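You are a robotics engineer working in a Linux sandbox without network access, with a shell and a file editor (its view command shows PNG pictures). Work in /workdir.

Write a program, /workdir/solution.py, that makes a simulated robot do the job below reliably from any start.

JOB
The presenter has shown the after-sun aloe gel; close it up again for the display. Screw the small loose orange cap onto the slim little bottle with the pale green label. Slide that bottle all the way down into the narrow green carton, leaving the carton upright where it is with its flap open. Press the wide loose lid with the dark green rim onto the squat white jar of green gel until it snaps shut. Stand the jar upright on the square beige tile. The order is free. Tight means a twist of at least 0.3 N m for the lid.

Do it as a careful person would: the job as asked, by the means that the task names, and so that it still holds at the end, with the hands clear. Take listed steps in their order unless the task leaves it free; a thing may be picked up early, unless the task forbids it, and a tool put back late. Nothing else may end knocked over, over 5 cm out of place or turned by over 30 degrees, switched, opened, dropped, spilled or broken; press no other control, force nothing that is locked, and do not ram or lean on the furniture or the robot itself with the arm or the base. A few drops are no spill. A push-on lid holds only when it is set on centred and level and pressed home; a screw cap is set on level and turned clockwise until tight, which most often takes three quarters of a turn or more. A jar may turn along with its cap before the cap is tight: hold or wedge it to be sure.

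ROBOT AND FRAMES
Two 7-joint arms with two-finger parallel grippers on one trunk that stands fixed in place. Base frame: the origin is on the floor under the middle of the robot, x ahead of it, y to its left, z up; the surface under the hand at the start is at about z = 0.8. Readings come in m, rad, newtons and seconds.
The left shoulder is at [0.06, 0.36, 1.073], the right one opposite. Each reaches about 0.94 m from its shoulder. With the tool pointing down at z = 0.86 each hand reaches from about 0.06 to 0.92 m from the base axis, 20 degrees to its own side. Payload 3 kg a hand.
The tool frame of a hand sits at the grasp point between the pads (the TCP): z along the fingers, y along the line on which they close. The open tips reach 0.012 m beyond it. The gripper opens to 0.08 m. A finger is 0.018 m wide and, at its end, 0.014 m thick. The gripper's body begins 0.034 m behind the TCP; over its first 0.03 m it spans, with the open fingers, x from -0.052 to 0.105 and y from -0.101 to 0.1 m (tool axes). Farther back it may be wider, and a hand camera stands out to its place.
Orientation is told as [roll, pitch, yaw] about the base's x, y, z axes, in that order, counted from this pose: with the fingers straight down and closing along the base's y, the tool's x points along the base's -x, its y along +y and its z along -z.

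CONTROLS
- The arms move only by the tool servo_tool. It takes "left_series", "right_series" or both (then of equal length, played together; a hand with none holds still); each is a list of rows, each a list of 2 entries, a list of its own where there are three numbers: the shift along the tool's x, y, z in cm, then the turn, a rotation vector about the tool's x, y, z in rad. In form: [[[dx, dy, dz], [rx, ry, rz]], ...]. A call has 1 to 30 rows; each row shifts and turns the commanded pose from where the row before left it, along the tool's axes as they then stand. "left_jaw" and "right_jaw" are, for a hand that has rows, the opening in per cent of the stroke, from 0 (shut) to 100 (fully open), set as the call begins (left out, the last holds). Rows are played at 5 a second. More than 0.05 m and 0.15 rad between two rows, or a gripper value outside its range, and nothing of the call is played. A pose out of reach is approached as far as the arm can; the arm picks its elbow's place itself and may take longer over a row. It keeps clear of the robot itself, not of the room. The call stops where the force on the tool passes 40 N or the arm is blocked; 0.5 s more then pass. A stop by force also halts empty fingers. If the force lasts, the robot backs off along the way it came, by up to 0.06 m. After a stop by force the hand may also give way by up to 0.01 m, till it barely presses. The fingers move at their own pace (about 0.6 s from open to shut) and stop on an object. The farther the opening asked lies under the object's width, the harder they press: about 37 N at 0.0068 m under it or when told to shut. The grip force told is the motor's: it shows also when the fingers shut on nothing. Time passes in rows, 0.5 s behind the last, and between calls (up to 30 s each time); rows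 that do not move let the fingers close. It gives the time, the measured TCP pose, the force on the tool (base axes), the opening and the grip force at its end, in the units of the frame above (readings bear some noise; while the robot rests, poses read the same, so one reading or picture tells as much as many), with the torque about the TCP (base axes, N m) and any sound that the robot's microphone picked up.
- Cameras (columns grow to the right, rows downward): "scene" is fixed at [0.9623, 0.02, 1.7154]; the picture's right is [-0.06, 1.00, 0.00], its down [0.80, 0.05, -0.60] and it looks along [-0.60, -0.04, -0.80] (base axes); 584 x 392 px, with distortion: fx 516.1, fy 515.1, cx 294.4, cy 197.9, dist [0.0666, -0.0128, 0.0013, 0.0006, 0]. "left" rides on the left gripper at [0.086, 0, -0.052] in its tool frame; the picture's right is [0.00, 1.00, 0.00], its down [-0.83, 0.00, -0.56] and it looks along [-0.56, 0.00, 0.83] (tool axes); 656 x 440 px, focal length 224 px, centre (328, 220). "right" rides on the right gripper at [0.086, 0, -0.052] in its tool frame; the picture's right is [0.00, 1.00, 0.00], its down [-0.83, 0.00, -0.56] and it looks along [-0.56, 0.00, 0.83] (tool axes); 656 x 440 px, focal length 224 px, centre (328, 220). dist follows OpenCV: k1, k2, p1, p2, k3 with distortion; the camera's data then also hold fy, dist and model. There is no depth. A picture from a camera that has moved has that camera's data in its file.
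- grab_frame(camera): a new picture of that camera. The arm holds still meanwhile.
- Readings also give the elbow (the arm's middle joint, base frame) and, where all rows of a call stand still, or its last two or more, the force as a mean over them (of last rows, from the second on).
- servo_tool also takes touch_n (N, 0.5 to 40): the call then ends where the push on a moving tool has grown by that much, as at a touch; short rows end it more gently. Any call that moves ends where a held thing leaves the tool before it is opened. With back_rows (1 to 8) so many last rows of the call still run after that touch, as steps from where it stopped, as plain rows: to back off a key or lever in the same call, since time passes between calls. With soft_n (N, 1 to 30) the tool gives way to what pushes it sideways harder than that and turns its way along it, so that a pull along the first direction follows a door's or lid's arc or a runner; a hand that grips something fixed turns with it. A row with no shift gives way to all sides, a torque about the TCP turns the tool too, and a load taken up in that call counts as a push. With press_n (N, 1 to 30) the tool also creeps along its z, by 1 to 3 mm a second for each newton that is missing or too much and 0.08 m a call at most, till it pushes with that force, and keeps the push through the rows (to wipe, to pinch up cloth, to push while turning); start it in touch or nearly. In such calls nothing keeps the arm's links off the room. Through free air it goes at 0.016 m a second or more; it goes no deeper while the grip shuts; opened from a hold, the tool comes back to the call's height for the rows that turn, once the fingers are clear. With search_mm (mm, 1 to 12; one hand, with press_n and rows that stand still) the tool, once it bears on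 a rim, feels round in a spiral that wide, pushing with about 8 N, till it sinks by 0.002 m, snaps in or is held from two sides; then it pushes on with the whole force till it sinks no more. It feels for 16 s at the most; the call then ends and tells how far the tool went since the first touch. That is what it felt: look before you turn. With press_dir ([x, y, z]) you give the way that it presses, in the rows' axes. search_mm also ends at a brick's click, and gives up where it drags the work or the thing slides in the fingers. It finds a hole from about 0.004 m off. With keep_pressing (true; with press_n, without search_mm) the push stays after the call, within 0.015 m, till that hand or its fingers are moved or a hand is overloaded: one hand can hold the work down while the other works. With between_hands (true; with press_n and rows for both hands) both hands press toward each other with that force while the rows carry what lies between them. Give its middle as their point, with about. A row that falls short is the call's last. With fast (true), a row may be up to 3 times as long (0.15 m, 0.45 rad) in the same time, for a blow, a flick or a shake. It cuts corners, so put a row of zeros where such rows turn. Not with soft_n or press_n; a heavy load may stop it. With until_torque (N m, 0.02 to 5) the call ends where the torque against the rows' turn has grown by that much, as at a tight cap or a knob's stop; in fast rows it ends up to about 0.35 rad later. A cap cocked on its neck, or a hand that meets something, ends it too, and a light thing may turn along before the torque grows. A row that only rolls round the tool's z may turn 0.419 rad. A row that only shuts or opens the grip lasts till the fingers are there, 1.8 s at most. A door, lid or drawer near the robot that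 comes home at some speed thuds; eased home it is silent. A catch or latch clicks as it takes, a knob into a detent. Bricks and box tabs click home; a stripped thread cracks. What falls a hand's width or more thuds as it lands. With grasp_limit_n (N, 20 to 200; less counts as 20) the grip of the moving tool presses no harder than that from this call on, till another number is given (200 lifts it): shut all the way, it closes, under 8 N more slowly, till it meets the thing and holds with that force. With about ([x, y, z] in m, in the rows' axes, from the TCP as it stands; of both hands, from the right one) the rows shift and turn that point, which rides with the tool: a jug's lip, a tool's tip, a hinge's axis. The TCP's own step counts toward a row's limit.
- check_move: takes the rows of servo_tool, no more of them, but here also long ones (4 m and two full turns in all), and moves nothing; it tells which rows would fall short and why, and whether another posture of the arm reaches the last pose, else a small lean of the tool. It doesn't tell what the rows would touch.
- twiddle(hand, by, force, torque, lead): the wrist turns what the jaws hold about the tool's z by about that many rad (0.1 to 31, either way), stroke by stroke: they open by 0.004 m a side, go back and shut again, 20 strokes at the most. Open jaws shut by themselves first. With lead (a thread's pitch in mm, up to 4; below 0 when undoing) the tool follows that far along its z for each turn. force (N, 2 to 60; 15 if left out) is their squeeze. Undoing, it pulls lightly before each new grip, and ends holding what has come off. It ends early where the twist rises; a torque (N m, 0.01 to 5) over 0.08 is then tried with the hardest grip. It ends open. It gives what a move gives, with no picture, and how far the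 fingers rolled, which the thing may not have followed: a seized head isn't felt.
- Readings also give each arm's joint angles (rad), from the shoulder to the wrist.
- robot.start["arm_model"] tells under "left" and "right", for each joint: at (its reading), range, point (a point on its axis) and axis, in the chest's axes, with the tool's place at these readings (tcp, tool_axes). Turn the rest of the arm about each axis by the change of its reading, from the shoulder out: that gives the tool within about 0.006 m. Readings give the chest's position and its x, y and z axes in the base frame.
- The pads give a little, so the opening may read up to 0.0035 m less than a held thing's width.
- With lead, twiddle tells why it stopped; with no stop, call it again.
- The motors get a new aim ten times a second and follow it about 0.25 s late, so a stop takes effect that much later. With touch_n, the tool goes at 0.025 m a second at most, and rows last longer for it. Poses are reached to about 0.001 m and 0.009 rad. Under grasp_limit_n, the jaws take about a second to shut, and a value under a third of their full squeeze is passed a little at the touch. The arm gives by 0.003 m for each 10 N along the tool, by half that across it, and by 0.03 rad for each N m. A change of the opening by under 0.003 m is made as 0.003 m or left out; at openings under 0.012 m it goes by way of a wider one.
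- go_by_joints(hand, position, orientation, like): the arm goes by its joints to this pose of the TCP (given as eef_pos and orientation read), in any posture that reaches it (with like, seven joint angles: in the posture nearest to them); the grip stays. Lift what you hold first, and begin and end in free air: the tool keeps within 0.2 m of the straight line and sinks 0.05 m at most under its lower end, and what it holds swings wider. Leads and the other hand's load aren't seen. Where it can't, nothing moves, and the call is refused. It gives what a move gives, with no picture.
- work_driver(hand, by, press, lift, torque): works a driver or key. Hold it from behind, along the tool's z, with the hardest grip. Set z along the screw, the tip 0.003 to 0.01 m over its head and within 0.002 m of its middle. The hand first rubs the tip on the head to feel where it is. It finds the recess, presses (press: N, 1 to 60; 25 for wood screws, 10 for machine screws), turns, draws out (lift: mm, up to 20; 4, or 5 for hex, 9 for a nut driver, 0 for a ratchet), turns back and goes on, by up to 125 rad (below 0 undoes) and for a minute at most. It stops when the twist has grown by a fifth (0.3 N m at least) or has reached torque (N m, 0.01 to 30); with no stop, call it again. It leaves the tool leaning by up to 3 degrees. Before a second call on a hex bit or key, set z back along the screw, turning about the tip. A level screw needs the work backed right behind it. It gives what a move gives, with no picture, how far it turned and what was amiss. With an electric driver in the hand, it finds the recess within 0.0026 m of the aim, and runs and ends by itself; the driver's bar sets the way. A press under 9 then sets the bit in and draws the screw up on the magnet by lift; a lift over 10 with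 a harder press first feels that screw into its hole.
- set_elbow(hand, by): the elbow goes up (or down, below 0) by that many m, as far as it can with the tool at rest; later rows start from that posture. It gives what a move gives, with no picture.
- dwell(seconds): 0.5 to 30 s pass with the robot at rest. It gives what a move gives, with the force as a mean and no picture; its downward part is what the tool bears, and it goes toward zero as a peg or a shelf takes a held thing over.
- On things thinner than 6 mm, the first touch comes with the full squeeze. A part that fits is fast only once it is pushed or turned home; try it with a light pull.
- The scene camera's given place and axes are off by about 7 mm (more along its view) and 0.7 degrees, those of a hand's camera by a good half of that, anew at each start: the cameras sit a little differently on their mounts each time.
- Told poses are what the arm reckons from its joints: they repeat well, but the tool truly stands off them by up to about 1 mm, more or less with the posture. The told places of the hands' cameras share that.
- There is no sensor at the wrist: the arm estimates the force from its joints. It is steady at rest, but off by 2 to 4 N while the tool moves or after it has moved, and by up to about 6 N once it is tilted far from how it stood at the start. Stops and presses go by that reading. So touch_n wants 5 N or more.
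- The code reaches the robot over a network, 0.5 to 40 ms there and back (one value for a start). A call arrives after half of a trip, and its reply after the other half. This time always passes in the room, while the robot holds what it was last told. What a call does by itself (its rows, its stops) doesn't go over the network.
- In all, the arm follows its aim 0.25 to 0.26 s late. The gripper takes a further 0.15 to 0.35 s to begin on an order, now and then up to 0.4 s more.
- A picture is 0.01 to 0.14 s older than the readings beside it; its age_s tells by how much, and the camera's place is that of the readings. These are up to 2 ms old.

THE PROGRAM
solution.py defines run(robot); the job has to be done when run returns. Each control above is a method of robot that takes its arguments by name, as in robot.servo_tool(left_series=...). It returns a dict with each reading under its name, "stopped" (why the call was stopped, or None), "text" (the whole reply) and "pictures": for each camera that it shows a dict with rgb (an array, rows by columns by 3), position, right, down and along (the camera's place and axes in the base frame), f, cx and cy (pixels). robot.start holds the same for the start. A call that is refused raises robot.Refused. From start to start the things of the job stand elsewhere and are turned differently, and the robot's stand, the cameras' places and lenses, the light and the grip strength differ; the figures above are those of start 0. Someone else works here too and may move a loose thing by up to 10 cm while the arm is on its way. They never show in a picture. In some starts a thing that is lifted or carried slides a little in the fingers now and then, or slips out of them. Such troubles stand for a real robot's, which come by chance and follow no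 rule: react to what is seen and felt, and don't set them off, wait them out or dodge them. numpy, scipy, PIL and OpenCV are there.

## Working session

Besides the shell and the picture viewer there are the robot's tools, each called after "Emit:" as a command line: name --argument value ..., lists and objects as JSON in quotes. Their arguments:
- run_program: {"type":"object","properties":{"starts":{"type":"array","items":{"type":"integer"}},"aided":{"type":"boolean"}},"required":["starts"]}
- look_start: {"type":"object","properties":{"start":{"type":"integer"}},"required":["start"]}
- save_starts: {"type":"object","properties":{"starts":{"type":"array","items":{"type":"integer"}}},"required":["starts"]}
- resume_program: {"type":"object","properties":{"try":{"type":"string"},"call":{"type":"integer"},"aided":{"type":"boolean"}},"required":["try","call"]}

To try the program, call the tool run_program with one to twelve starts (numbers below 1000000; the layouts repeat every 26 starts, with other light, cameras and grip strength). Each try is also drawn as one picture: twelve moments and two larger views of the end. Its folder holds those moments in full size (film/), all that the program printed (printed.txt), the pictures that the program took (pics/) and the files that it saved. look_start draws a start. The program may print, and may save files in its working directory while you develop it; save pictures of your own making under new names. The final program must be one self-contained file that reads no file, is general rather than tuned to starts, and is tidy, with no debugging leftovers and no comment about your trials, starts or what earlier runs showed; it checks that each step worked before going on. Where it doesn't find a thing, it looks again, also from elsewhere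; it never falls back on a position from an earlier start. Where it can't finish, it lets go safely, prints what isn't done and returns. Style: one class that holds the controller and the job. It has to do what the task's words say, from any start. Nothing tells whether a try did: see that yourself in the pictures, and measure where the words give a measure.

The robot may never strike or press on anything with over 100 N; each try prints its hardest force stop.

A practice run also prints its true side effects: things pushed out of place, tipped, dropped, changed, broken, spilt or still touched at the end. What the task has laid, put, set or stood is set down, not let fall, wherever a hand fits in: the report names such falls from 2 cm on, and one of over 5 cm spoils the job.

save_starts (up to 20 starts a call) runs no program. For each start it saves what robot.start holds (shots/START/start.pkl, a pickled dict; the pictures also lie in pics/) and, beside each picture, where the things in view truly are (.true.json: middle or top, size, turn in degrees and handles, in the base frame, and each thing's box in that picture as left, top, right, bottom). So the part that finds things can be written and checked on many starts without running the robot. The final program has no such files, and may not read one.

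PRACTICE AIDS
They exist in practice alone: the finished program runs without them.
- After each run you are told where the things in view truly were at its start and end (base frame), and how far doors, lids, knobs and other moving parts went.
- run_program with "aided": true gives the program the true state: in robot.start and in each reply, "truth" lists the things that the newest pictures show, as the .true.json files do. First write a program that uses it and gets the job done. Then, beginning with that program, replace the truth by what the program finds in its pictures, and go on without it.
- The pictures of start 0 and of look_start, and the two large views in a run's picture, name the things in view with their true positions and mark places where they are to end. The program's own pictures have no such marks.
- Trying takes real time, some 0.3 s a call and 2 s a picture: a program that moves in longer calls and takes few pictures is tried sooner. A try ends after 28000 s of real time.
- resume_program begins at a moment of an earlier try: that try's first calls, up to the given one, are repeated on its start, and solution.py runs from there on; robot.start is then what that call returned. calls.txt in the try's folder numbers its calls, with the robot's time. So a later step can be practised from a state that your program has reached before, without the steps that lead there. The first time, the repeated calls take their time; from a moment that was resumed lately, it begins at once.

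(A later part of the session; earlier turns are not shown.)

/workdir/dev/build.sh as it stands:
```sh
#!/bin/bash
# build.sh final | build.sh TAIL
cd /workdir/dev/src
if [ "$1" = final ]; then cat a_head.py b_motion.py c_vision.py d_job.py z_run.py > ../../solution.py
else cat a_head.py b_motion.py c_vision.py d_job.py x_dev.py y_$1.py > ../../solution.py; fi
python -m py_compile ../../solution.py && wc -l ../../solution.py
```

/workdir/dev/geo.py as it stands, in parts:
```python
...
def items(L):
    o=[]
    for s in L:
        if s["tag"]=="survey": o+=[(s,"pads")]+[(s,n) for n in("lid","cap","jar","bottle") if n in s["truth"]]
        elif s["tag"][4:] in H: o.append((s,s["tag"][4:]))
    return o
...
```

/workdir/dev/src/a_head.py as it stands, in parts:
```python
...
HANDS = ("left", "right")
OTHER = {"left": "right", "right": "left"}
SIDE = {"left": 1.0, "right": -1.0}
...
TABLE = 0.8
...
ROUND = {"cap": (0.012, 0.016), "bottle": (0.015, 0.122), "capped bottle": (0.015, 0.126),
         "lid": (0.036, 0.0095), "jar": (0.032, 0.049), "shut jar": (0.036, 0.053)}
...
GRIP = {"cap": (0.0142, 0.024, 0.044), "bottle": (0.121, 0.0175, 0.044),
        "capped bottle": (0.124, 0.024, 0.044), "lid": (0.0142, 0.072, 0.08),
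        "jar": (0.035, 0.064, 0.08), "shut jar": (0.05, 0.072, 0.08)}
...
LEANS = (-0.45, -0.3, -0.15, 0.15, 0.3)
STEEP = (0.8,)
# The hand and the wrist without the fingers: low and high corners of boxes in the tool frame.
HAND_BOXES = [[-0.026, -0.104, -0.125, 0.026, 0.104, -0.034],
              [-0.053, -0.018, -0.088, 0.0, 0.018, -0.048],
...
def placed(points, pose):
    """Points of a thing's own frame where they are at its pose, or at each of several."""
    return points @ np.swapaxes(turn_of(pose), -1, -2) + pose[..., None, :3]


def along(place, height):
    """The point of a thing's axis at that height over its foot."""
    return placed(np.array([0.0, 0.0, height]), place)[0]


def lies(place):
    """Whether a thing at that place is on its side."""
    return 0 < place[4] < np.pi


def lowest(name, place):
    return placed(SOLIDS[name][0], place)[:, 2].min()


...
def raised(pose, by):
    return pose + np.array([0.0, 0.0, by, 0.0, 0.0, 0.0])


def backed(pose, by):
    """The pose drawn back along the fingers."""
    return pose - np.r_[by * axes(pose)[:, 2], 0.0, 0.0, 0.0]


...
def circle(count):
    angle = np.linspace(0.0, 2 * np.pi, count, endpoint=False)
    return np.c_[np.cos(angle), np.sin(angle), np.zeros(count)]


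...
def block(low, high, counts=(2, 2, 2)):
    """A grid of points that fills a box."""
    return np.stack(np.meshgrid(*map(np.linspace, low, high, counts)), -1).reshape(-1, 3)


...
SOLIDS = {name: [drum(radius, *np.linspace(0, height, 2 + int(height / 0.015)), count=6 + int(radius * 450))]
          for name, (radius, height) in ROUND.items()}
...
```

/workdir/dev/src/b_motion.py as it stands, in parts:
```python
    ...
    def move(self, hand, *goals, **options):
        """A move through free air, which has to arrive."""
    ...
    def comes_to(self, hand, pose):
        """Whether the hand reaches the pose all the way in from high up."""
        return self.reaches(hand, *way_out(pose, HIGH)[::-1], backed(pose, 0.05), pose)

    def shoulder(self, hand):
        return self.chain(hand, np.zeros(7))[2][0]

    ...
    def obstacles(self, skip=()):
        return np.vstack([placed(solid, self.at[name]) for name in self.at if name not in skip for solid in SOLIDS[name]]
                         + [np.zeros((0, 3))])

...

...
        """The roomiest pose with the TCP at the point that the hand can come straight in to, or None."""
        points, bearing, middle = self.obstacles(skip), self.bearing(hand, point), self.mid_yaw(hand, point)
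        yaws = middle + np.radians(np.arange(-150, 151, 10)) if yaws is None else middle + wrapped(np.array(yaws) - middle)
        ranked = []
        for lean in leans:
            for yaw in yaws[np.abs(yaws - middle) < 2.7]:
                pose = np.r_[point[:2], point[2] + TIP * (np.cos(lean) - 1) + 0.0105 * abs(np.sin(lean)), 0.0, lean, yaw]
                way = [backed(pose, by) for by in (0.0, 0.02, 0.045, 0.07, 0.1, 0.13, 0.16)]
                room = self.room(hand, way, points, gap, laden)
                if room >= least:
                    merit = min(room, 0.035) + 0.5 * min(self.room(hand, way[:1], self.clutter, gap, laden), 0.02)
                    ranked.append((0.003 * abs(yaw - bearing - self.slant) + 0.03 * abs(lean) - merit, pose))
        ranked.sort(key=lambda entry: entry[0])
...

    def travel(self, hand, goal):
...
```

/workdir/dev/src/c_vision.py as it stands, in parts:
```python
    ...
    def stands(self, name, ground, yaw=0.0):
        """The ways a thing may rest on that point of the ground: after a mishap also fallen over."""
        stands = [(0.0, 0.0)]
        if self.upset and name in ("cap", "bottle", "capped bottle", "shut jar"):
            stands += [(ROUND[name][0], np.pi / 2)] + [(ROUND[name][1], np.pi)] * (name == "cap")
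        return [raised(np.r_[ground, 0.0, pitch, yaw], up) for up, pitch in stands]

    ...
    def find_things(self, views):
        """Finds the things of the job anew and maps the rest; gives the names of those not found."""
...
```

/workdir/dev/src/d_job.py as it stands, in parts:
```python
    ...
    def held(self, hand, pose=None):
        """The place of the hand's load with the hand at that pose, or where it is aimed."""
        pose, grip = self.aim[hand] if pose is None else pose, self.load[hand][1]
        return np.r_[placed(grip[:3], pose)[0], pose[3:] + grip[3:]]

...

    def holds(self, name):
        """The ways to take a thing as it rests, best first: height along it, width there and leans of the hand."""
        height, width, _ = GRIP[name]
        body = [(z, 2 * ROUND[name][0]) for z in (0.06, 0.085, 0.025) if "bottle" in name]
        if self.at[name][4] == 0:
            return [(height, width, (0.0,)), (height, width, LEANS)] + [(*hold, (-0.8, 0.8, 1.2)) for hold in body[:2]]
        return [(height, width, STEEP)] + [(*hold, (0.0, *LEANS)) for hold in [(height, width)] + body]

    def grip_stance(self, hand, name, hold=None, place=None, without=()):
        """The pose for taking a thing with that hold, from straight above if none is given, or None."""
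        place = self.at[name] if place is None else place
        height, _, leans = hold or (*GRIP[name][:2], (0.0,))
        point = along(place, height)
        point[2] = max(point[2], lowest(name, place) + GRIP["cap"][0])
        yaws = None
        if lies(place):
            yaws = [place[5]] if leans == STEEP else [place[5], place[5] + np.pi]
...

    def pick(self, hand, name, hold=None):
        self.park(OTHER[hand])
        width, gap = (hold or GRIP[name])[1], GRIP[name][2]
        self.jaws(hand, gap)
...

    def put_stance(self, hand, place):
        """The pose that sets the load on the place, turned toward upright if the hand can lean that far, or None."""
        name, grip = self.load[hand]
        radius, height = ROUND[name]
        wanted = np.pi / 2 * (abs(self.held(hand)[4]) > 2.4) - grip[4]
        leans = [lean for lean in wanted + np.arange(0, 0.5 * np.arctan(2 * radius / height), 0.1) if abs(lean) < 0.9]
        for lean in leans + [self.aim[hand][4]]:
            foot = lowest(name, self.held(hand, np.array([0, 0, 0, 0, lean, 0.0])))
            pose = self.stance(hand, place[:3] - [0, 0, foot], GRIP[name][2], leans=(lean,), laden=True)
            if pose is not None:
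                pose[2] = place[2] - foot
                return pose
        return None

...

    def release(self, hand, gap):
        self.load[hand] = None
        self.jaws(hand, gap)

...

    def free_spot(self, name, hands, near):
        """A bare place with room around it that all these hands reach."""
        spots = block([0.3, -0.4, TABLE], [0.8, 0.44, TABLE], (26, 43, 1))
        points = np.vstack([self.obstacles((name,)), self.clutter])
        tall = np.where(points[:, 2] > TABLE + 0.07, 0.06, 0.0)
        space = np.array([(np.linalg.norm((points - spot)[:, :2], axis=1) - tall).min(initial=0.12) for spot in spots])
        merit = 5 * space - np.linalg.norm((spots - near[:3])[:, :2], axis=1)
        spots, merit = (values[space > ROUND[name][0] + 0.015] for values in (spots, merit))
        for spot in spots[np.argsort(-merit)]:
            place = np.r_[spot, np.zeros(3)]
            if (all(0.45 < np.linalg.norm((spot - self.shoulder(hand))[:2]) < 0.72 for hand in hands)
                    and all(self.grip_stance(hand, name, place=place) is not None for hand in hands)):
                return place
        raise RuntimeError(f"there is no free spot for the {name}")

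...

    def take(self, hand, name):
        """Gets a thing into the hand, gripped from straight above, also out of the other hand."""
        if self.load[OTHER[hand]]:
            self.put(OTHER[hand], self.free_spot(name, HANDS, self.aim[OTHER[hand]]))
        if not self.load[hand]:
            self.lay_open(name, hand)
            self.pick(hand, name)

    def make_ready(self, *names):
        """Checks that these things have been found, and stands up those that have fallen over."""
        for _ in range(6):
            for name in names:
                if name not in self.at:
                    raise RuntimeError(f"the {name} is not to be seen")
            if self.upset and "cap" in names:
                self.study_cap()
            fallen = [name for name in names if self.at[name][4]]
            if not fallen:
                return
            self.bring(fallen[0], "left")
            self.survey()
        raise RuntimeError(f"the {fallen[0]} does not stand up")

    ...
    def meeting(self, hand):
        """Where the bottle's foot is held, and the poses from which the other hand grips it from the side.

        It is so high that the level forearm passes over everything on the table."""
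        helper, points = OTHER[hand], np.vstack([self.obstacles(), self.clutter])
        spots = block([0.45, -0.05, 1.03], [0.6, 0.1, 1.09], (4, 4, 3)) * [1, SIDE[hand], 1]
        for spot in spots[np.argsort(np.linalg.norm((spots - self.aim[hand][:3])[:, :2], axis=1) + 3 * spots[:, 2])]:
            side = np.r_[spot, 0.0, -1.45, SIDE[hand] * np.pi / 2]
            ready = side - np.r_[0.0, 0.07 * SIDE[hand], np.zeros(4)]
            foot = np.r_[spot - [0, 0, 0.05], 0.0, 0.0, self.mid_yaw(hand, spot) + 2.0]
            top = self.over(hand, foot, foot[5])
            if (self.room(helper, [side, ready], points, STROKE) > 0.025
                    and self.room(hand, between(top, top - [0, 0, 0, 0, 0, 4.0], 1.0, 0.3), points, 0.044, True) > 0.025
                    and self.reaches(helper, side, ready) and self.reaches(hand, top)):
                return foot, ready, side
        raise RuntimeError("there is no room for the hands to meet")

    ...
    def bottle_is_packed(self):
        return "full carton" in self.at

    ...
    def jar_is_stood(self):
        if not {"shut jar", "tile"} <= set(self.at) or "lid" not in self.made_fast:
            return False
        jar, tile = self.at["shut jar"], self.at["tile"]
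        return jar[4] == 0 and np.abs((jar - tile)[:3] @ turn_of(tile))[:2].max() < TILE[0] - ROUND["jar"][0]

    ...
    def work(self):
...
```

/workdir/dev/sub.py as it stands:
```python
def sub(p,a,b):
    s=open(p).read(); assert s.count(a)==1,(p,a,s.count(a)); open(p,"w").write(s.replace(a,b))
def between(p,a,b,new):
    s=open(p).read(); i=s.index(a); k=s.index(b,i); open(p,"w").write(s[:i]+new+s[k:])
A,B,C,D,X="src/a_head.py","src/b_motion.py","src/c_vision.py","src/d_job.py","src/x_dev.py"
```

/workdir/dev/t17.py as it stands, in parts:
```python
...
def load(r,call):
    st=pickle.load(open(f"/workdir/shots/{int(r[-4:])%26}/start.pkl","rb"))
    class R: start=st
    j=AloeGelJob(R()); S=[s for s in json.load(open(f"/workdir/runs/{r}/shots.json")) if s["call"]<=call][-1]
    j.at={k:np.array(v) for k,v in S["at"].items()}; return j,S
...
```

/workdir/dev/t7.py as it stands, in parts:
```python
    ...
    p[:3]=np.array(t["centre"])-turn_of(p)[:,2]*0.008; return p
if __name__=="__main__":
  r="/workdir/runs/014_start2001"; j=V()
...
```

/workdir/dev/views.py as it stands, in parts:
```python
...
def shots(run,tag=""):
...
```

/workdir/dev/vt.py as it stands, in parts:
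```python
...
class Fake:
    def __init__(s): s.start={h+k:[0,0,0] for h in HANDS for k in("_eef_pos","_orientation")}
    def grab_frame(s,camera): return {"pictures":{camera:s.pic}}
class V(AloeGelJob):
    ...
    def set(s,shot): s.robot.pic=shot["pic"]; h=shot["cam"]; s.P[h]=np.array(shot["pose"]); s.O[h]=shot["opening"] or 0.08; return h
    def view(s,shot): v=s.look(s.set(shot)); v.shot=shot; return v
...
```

```bash
cd /workdir/dev && cat > mkscenes.py <<'E'
from vt import *
import pickle
out=pickle.load(open("scenes.pkl","rb")) if os.path.exists("scenes.pkl") else {}
for r in sorted(glob.glob("/workdir/runs/*"))[::-1]:
    L=int(r.split("start")[1])%26
    if L in out or not os.path.exists(r+"/shots.json"): continue
    try: A=shots(r)
    except Exception as e: continue
    A=A[:4]
    if len(A)<4 or not all("survey" in s["tag"] for s in A): continue
    j=V(); m=j.find_things([j.view(s) for s in A])
    if m: print(r,m); continue
    out[L]=(j.at,j.clutter)
pickle.dump(out,open("scenes.pkl","wb")); print(sorted(out))
E
python mkscenes.py
cat > sim.py <<'E'
from vt import *
import pickle, io, contextlib, collections, traceback
SC=pickle.load(open("scenes.pkl","rb"))
class Sim(AloeGelJob):
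    """Ideal world, for finding dead ends in the planning."""
    def __init__(s,L,seed,slip,shift):
        st=pickle.load(open(f"/workdir/shots/{L}/start.pkl","rb"))
        class R:
            start=st; Refused=KeyboardInterrupt
        s.P={h:np.array(st[h+"_eef_pos"]+st[h+"_orientation"]) for h in HANDS}; s.O={h:.08 for h in HANDS}
        super().__init__(R()); s.rng=np.random.default_rng(seed); s.slip=slip; s.ev=[]; s.picks=0
        s.at={k:v.copy() for k,v in SC[L][0].items()}; s.clutter=SC[L][1]; s.lost={}; s.nslip=0
        if shift:
            for _ in range(200):
                n=s.rng.choice(["cap","lid","jar","bottle","tile","carton"]); a=s.rng.uniform(0,7); p=s.at[n]+s.rng.uniform(.04,.1)*np.array([np.cos(a),np.sin(a),0,0,0,0])
                if s.bare(n,p,.02): s.at[n]=p; s.ev.append(f"moved {n}"); break
    def bare(s,n,p,gap):
        pts=np.vstack([s.obstacles((n,)),s.clutter]); me=np.vstack([placed(x,p) for x in SOLIDS[n]])
        return np.linalg.norm(pts[:,None,:2]-me[None,::3,:2],axis=2).min()>gap and p[0]>.29
    def pose(s,h): return s.P[h].copy()
    def opening(s,h): return s.O[h]
    def glide(s,h,*goals,**o):
        for g in goals: s.aim[h]=s.P[h]=np.array(g,float)
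    def jaws(s,h,gap): s.gap[h]=gap; s.O[h]=gap if gap else getattr(s,"w",.03)
    def check_loads(s): pass
    def touch(s,h,goal,force=6,step=0):
        who=sys._getframe(1).f_code.co_name
        s.glide(h,raised(goal,.015 if who=="put" else 0)); return who=="put"
    def set_on(s,h,seat,depth): s.glide(h,seat); s.heard="snap"
    def twist(s,h): pass
    def park(s,h): s.glide(h,np.array([0.33,0.56*SIDE[h],1.2,0,0,0]))
    def survey(s):
        for h in HANDS: s.park(h)
        s.at.update(s.lost); s.lost={}
    def observe(s,h,w=None): return True
    def check_whole(s,h,p): pass
    def study_cap(s): pass
    def pick(s,h,n,hold=None):
        s.w=(hold or GRIP[n])[1]-.001; s.picks+=1; s.ev.append(f"{h[0]}:{n}"); super().pick(h,n,hold); s.w=.03
    def put(s,h,place):
        n=s.load[h][0]; super().put(h,place); p=s.at[n]; s.ev.append(f"put{np.round(p[:2],2).tolist()}")
        if p[4]:
            pitch=np.pi/2 if abs(abs(p[4])-np.pi/2)<.8 else np.pi
            if p[4]<0: p[5]+=np.pi
            s.at[n]=np.r_[p[:2],.8+(ROUND[n][0] if pitch<2 else ROUND[n][1]),0,pitch,p[5]]
    def travel(s,h,goal):
        a=s.aim[h]; super().travel(h,goal)
        if s.load[h] and s.nslip<2 and s.rng.random()<s.slip:
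            n=s.load[h][0]
            for _ in range(50):
                xy=(a+s.rng.uniform(.1,1)*(goal-a))[:2]+s.rng.normal(size=2)*.02
                s.upset=True; p=s.stands(n,[*xy,.8],s.rng.uniform(-3,3)); p=p[s.rng.integers(len(p))] if s.rng.random()<.6 else p[0]
                if s.bare(n,p,.006):
                    s.lost[n]=p; s.load[h]=None; s.nslip+=1; s.ev.append(f"SLIP{np.round(p[[0,1,4,5]],2).tolist()}"); raise RuntimeError("slip")
    def let_go(s,h):
        if h=="left":
            m=traceback.format_exc().strip().splitlines()[-1].split(": ",1)[1]
            if m!="slip": s.ev.append("!"+m)
        super().let_go(h)
def one(L,seed,slip,shift):
    j=Sim(L,seed,slip,shift); t=time.time()
    with contextlib.redirect_stdout(io.StringIO()): j.work()
    return j,j.bottle_is_packed() and j.jar_is_stood(),time.time()-t
if __name__=="__main__":
    slip,shift,seeds=float(sys.argv[1]),int(sys.argv[2]),eval(sys.argv[3]); n=bad=0
    for seed in seeds:
        for L in sorted(SC):
            j,ok,t=one(L,seed*100+L,slip,shift); n+=1; bad+=not ok
            if not ok or len(sys.argv)>4 or any(e[0]=="!" for e in j.ev): print(L,seed,"OK" if ok else "FAIL",f"{t:.0f}s",j.picks," ".join(j.ev)[:420],flush=True)
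    print(bad,"of",n)
E
python sim.py 0 0 [0] v
```

```text
/workdir/runs/017_start2006 ['tile']
/workdir/runs/015_start2001 ['jar', 'lid', 'tile']
/workdir/runs/014_start2001 ['jar', 'lid', 'tile']
[0, 1, 2, 3, 4, 5, 6, 7, 8, 9, 10, 11, 12, 13, 14, 15, 16, 17, 18, 19, 20, 21, 22, 25]
0 0 OK 3s 3 l:bottle put[0.52, 0.38] l:cap r:lid put[0.55, -0.33]
1 0 OK 2s 3 l:bottle put[0.58, 0.42] l:cap l:lid put[0.46, -0.21]
2 0 OK 3s 3 l:cap put[0.54, 0.44] l:cap r:lid put[0.4, -0.23]
3 0 OK 1s 2 l:cap r:lid put[0.47, -0.05]
4 0 OK 6s 3 l:cap r:lid put[0.76, -0.26] r:lid put[0.59, -0.37]
5 0 OK 1s 2 l:cap l:lid put[0.45, -0.23]
6 0 OK 3s 2 l:cap r:lid put[0.48, -0.34]
7 0 OK 2s 3 l:bottle put[0.56, 0.24] l:cap r:lid put[0.45, -0.26]
8 0 OK 3s 3 l:bottle put[0.46, -0.16] l:cap r:lid put[0.6, -0.2]
9 0 OK 4s 4 l:bottle put[0.44, 0.0] l:cap r:jar put[0.44, 0.0] r:lid put[0.55, -0.3]
10 0 OK 3s 2 l:cap r:lid put[0.47, -0.16]
11 0 OK 4s 4 l:bottle put[0.48, -0.18] l:cap l:jar put[0.5, 0.2] r:lid put[0.31, -0.07]
12 0 OK 3s 2 l:cap l:lid put[0.32, -0.26]
13 0 OK 4s 3 l:cap l:lid put[0.5, 0.2] r:shut jar put[0.45, -0.36]
14 0 OK 2s 2 l:cap r:lid put[0.33, -0.19]
15 0 OK 3s 2 l:cap r:lid put[0.4, -0.38]
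16 0 OK 2s 2 l:cap r:lid put[0.43, -0.11]
17 0 OK 3s 2 l:cap r:lid put[0.47, -0.3]
18 0 OK 4s 4 l:bottle put[0.52, 0.36] l:jar put[0.58, 0.14] l:cap r:lid put[0.54, -0.23]
19 0 OK 3s 3 l:bottle put[0.52, 0.34] l:cap r:lid put[0.49, -0.27]
20 0 OK 3s 3 l:bottle put[0.52, 0.44] l:cap r:lid put[0.52, -0.11]
21 0 OK 4s 2 l:cap r:lid put[0.4, -0.34]
22 0 OK 4s 3 l:bottle put[0.52, -0.16] l:cap r:lid put[0.52, -0.35]
25 0 OK 2s 3 l:bottle put[0.52, 0.26] l:cap r:lid put[0.45, -0.28]
0 of 24
```

```bash
cd /workdir/dev && cat > draw.py <<'E'
from sim import *
def draw(at,clutter,marks=(),title=""):
    im=np.full((330,450,3),255,np.uint8); px=lambda p:(int(225-p[1]*400),int(400-p[0]*400))
    for p in clutter: cv2.circle(im,px(p),2,(170,170,170),-1)
    col={"cap":(0,140,255),"lid":(90,90,0),"jar":(0,160,0),"bottle":(200,0,200),"tile":(120,170,220),"carton":(0,0,200)}
    for n,p in at.items():
        for s in SOLIDS[n]: cv2.polylines(im,[cv2.convexHull(np.array([px(q) for q in placed(s,p)]))],True,col[n.split()[-1]],2)
    for m in marks: cv2.drawMarker(im,px(m),(255,0,0),cv2.MARKER_CROSS,12,2)
    cv2.putText(im,title,(5,320),0,.6,(0,0,0),1); return cv2.copyMakeBorder(im,1,1,1,1,0)
if __name__=="__main__":
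    ims=[]
    for L in eval(sys.argv[1]):
        j,ok,t=one(L,0,0,0); ims.append(draw(*SC[L],[eval(e[3:]) for e in j.ev if e.startswith("put")],f"{L} "+" ".join(e for e in j.ev if ":" in e)))
    cv2.imwrite("v/a.png",np.vstack([np.hstack(ims[i:i+3]) for i in range(0,len(ims),3)]))
E
python draw.py [0,1,2,4,8,9,11,18,20]
```

```text
(no output)
```

View /workdir/dev/v/a.png

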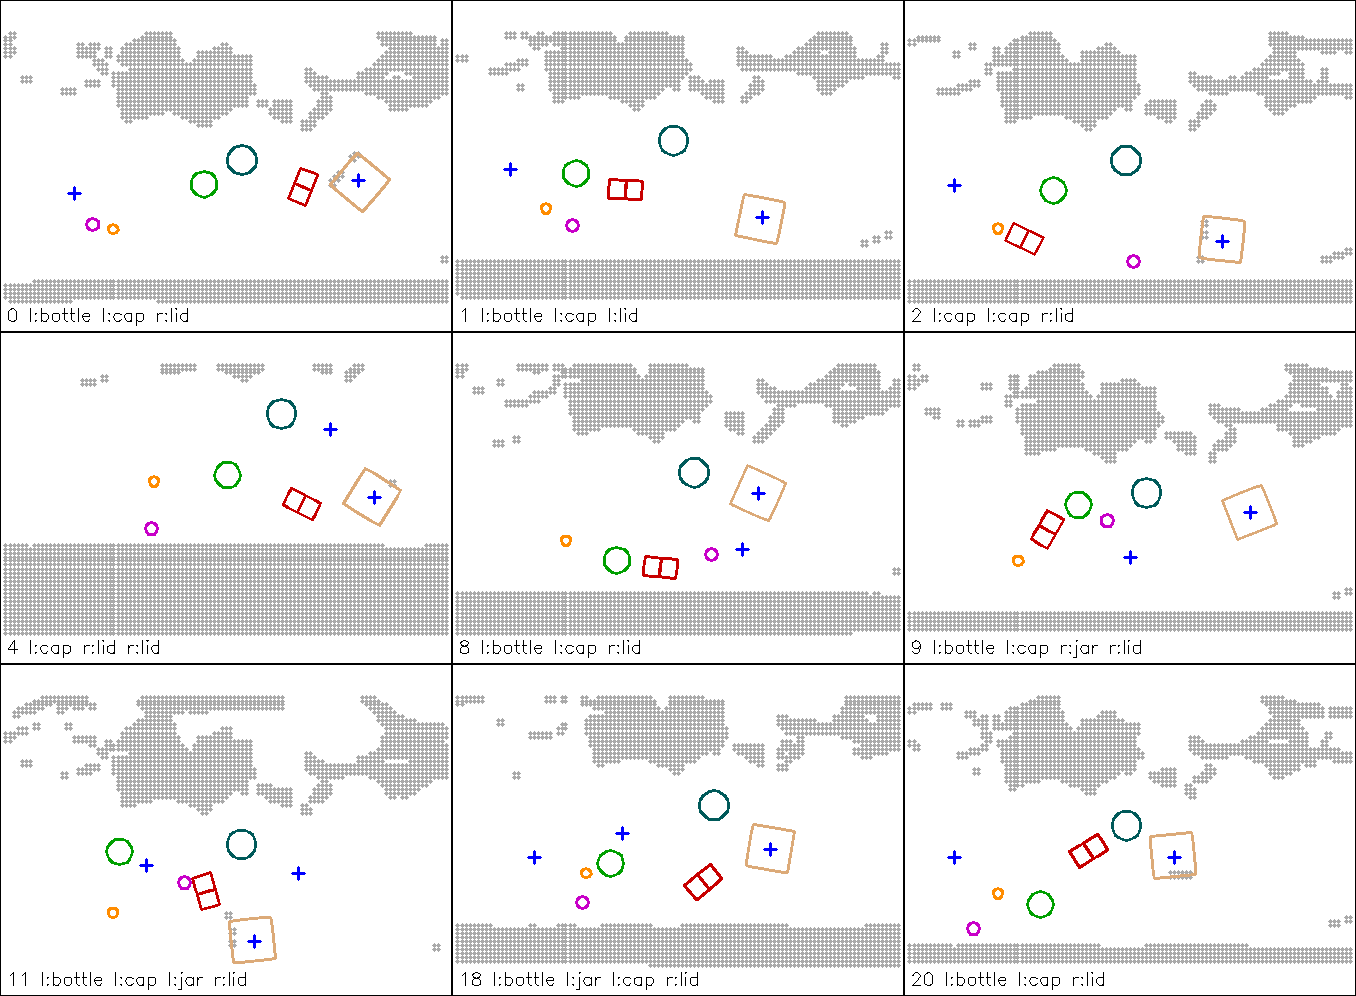

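```bash
cd /workdir/dev && (OMP_NUM_THREADS=1 timeout 560 python sim.py 0 1 "range(1,6)" > v/s1.txt 2>&1 & OMP_NUM_THREADS=1 timeout 560 python sim.py 0.15 0 "range(1,4)" > v/s2.txt 2>&1; wait); cat v/s1.txt; echo; cat v/s2.txt
```

```text
4 5 OK 12s 4 moved carton l:cap put[0.58, 0.12] r:capped bottle !the lid is hemmed in !the lid is hemmed in r:lid put[0.78, -0.36] r:lid put[0.59, -0.37]
0 of 120

12 1 FAIL 4s 2 l:cap SLIP[0.37, 0.06, 1.57, -2.54] l:lid put[0.32, -0.26] !no hand can get at the cap !no hand can get at the cap !no hand can get at the cap !no hand can get at the cap !no hand can get at the cap !no hand can get at the cap !no hand can get at the cap !no hand can get at the cap !no hand can get at the cap
20 1 OK 24s 52 l:bottle put[0.52, 0.44] l:cap SLIP[0.44, 0.4, 3.14, 0.38] r:lid put[0.52, -0.11] l:cap put[0.6, 0.3] l:cap put[0.61, 0.31] l:cap put[0.61, 0.31] l:cap SLIP[0.57, 0.31, 1.57, -0.6] l:cap put[0.59, 0.31] l:cap put[0.59, 0.31] l:cap put[0.59, 0.31] l:cap put[0.59, 0.31] l:cap put[0.59, 0.31] l:cap put[0.59, 0.31] !the cap does not stand up l:cap put[0.61, 0.31] l:cap put[0.61, 0.31] l:cap put[0.61, 0.31] l:cap put[0.61
9 3 FAIL 5s 4 l:bottle put[0.44, 0.0] l:cap SLIP[0.41, -0.04, 1.57, 0.77] r:jar put[0.6, 0.06] r:lid put[0.55, -0.3] !no hand can get at the cap !no hand can get at the cap !no hand can get at the cap !no hand can get at the cap !no hand can get at the cap !no hand can get at the cap !no hand can get at the cap !no hand can get at the cap !no hand can get at the cap
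14 3 OK 7s 13 l:cap r:lid SLIP[0.45, -0.04, 1.57, 2.41] l:shut jar put[0.47, -0.11] l:shut jar put[0.47, -0.09] l:shut jar put[0.47, -0.09] l:shut jar put[0.47, -0.09] l:shut jar put[0.47, -0.09] l:shut jar put[0.47, -0.09] !the shut jar does not stand up l:shut jar put[0.53, -0.05] l:shut jar put[0.53, -0.05] l:shut jar put[0.53, -0.05] l:shut jar SLIP[0.51, -0.08, 0.0, 0.41] r:shut jar put[0.33, -0.19]
2 of 72
```

```bash
cd /workdir/dev && cat > e2.py <<'E'
from sub import *
sub(B,'''    def stance(self, hand, point, gap, skip=(), leans=(0.0,), yaws=None, least=0.01, laden=False):
        """The roomiest pose with the TCP at the point that the hand can come straight in to, or None."""''','''    def stances(self, hand, point, gap, skip=(), leans=(0.0,), yaws=None, least=0.01, laden=False):
        """The poses with the TCP at the point that the hand can come straight in to, the roomiest first."""''')
sub(B,'''        return next((pose for _, pose in ranked[:40] if self.comes_to(hand, pose)), None)
''','''        return (pose for _, pose in ranked[:40] if self.comes_to(hand, pose))

    def stance(self, *arguments, **options):
        return next(self.stances(*arguments, **options), None)
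''')
between(D,'    def holds(','    def pick(','''    def holds(self, name):
        """The ways to take a thing as it rests, best first: height along it, width there and leans of the hand."""
        height, width, _ = GRIP[name]
        body = [(z, 2 * ROUND[name][0]) for z in (0.06, 0.085, 0.025) if "bottle" in name]
        if self.at[name][4] == 0:
            return [(height, width, (0.0,)), (height, width, LEANS)] + [(*hold, (-0.8, 0.8, 1.2)) for hold in body[:2]]
        ends = [END_TO_END] if name == "cap" and lies(self.at[name]) else []
        return [(height, width, STEEP)] + [(*hold, (0.0, *LEANS)) for hold in [(height, width)] + body + ends]

    def grip_stance(self, hand, name, hold=None, place=None, without=()):
        """The pose for taking a thing with that hold, from straight above if none is given, or None."""
        place = self.at[name] if place is None else place
        height, width, leans = hold or (*GRIP[name][:2], (0.0,))
        point = along(place, height)
        point[2] = max(point[2], lowest(name, place) + GRIP["cap"][0])
        yaws = None
        if lies(place):
            yaw = place[5] + np.pi / 2 * ((height, width) == END_TO_END)
            yaws = [yaw] if leans == STEEP else [yaw, yaw + np.pi]
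        return self.stance(hand, point, GRIP[name][2], (name, *without), leans, yaws)

''')
sub(A,'STEEP = (0.8,)\n','STEEP = (0.8,)\nEND_TO_END = (0.008, 0.016)\n')
between(D,'    def put_stance(','    def release(','''    def settled(self, hand, pose, ground):
        """The place where the load comes to rest if it is let go at that pose, on ground of that height."""
        rest, radius = self.held(hand, pose), ROUND[self.load[hand][0]][0]
        if abs(rest[4]) < 0.5:
            return np.r_[rest[:2], ground, np.zeros(3)]
        return np.r_[rest[:2], ground + radius, 0.0, np.pi / 2, rest[5] + np.pi * (rest[4] < 0)]

    def put_stance(self, hand, place):
        """The pose that sets the load on the place: upright, or else lying so that it can be stood up next."""
        name, grip = self.load[hand]
        radius, height = ROUND[name]
        wanted = np.pi / 2 * (abs(self.held(hand)[4]) > 2.4) - grip[4]
        leans = [lean for lean in wanted + np.arange(0, 0.5 * np.arctan(2 * radius / height), 0.1) if abs(lean) < 0.9]
        fallback = None
        for lean in leans + [self.aim[hand][4]]:
            point = place[:3] - [0, 0, lowest(name, self.held(hand, np.array([0, 0, 0, 0, lean, 0.0])))]
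            for pose in self.stances(hand, point, GRIP[name][2], leans=(lean,), laden=True):
                pose[2] = point[2]
                rest = self.settled(hand, pose, place[2])
                if not lies(rest) or self.grip_stance(hand, name, (*GRIP[name][:2], STEEP), rest) is not None:
                    return pose
                fallback = pose if fallback is None else fallback
        return fallback

    def put(self, hand, place):
        name, pose = self.load[hand][0], self.put_stance(hand, place)
        if pose is None:
            raise RuntimeError(f"there is no room to put the {name} down")
        self.travel(hand, raised(pose, 0.03))
        if not self.touch(hand, raised(pose, -0.015)):
            raise RuntimeError(f"the {name} did not come to stand")
        self.at[name] = self.settled(hand, self.aim[hand], place[2])
        self.release(hand, GRIP[name][2])
        self.move(hand, backed(self.aim[hand], 0.05))

''')
between(D,'    def free_spot(','    def take(','''    def by_space(self, spots, near, skip=(), least=0.0):
        """Those spots with that much bare table around them, the roomiest and nearest first."""
        points = np.vstack([self.obstacles(skip), self.clutter])
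        tall = np.where(points[:, 2] > TABLE + 0.07, 0.06, 0.0)
        apart = np.linalg.norm(points[:, :2] - spots[:, None, :2], axis=2)
        merit = 5 * (apart - tall).min(axis=1, initial=0.12) - np.linalg.norm(spots - near[:3], axis=1)
        return [spots[k] for k in np.argsort(-merit) if apart[k].min(initial=1.0) > least]

    def free_spot(self, name, hands, near):
        """A bare place with room around it that all these hands reach."""
        spots = block([0.3, -0.4, TABLE], [0.8, 0.44, TABLE], (26, 43, 1))
        for hand in hands:
            spots = spots[np.abs(np.linalg.norm((spots - self.shoulder(hand))[:, :2], axis=1) - 0.59) < 0.14]
        for spot in self.by_space(spots, near, (name,), ROUND[name][0] + 0.02):
            place = np.r_[spot, np.zeros(3)]
            if all(self.grip_stance(hand, name, place=place) is not None for hand in hands):
                return place
        raise RuntimeError(f"there is no free spot for the {name}")

    def taker(self, name, first, without=()):
        """A hand and a hold with which a thing can be taken where it is, or None."""
        return next(((hand, hold) for hold in self.holds(name) for hand in (first, OTHER[first])
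                     if self.grip_stance(hand, name, hold, without=without) is not None), None)

    def bring(self, name, to):
        """Sets a thing on a free spot within reach of the hand 'to'."""
        hand, hold = self.taker(name, to) or (None, None)
        if hand is None:
            raise RuntimeError(f"no hand can get at the {name}")
        spot = self.free_spot(name, {hand, to}, self.at[name])
        self.pick(hand, name, hold)
        self.put(hand, spot)

    def lay_open(self, name, hand):
        """Sees to it, with as few moves as will do, that the hand can take a thing from above; a fallen one is moved once."""
        others = sorted(set(ROUND) & set(self.at) - {name})
        few = [(), *combinations(others, 1)]
        for moves in few + [(name,), *combinations(others, 2)] + [(*first, name) for first in few[1:]]:
            if ((name in moves or not self.at[name][4] and self.grip_stance(hand, name, without=moves) is not None)
                    and all(self.taker(moved, hand, moves[:k]) for k, moved in enumerate(moves))):
                for moved in moves:
                    self.bring(moved, hand)
                return
        raise RuntimeError(f"the {name} is hemmed in")

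''')
sub(D,'self.bring(fallen[0], "left")','self.lay_open(fallen[0], "left")')
sub(D,'''        for spot in spots[np.argsort(np.linalg.norm((spots - self.aim[hand][:3])[:, :2], axis=1) + 3 * spots[:, 2])]:''','''        for spot in self.by_space(spots, self.aim[hand]):''')
E
python e2.py && ./build.sh plain && python vt.py && (OMP_NUM_THREADS=1 timeout 560 python sim.py 0.15 0 "range(1,5)" > v/s1.txt 2>&1 & OMP_NUM_THREADS=1 timeout 560 python sim.py 0.2 1 "range(5,9)" > v/s2.txt 2>&1; wait); cat v/s1.txt; echo; cat v/s2.txt
```

```text
1192 ../../solution.py
0 of 96

4 5 OK 17s 4 moved carton l:cap put[0.58, 0.14] r:capped bottle !the lid is hemmed in !the lid is hemmed in r:lid put[0.78, -0.38] r:lid put[0.59, -0.37]
16 6 FAIL 28s 3 moved jar l:cap SLIP[0.44, 0.02, 0.0, 2.38] r:lid put[0.43, -0.11] l:capped bottle SLIP[0.42, 0.02, 0.0, -2.22] !the capped bottle is hemmed in !the capped bottle is hemmed in !the capped bottle is hemmed in !the capped bottle is hemmed in !the capped bottle is hemmed in !the capped bottle is hemmed in !the capped bottle is hemmed in !the capped bottle is hemmed in
21 6 FAIL 4s 3 moved lid l:cap SLIP[0.51, 0.21, 0.0, 0.4] r:lid SLIP[0.42, -0.03, 1.57, -2.69] l:capped bottle !the shut jar is hemmed in !the shut jar is hemmed in !the shut jar is hemmed in !the shut jar is hemmed in !the shut jar is hemmed in !the shut jar is hemmed in !the shut jar is hemmed in !the shut jar is hemmed in
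14 7 FAIL 23s 3 moved carton l:cap SLIP[0.5, 0.13, 0.0, 0.64] r:lid put[0.33, -0.19] l:capped bottle SLIP[0.47, 0.11, 0.0, 2.87] !the capped bottle is hemmed in !the capped bottle is hemmed in !the capped bottle is hemmed in !the capped bottle is hemmed in !the capped bottle is hemmed in !the capped bottle is hemmed in !the capped bottle is hemmed in !the capped bottle is hemmed in
20 8 FAIL 29s 12 moved cap l:bottle put[0.52, 0.36] l:cap SLIP[0.48, 0.06, 0.0, -2.21] r:lid SLIP[0.46, 0.13, 0.0, 2.52] l:capped bottle r:jar put[0.4, 0.26] !no hand can get at the lid r:jar put[0.4, 0.26] !no hand can get at the lid r:jar put[0.4, 0.26] !no hand can get at the lid r:jar put[0.4, 0.26] !no hand can get at the lid r:jar put[0.4, 0.26] !no hand can get at the lid r:jar put[0.4, 0.26] !no hand can get at the lid r:jar 
4 of 96
```

```bash
cd /workdir/dev && cat > t20.py <<'E'
from draw import *
ims=[]
for L,seed in ((16,6),(21,6),(14,7),(20,8),(4,5)):
    j,ok,t=one(L,seed*100+L,.2,1); ims.append(cv2.resize(draw(j.at,j.clutter,[],f"{L}")[80:300,80:380],None,fx=1.5,fy=1.5))
ims.append(ims[-1]*0)
cv2.imwrite("v/a.png",np.vstack([np.hstack(ims[i:i+3]) for i in range(0,len(ims),3)]))
E
python t20.py
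```

```text
(no output)
```

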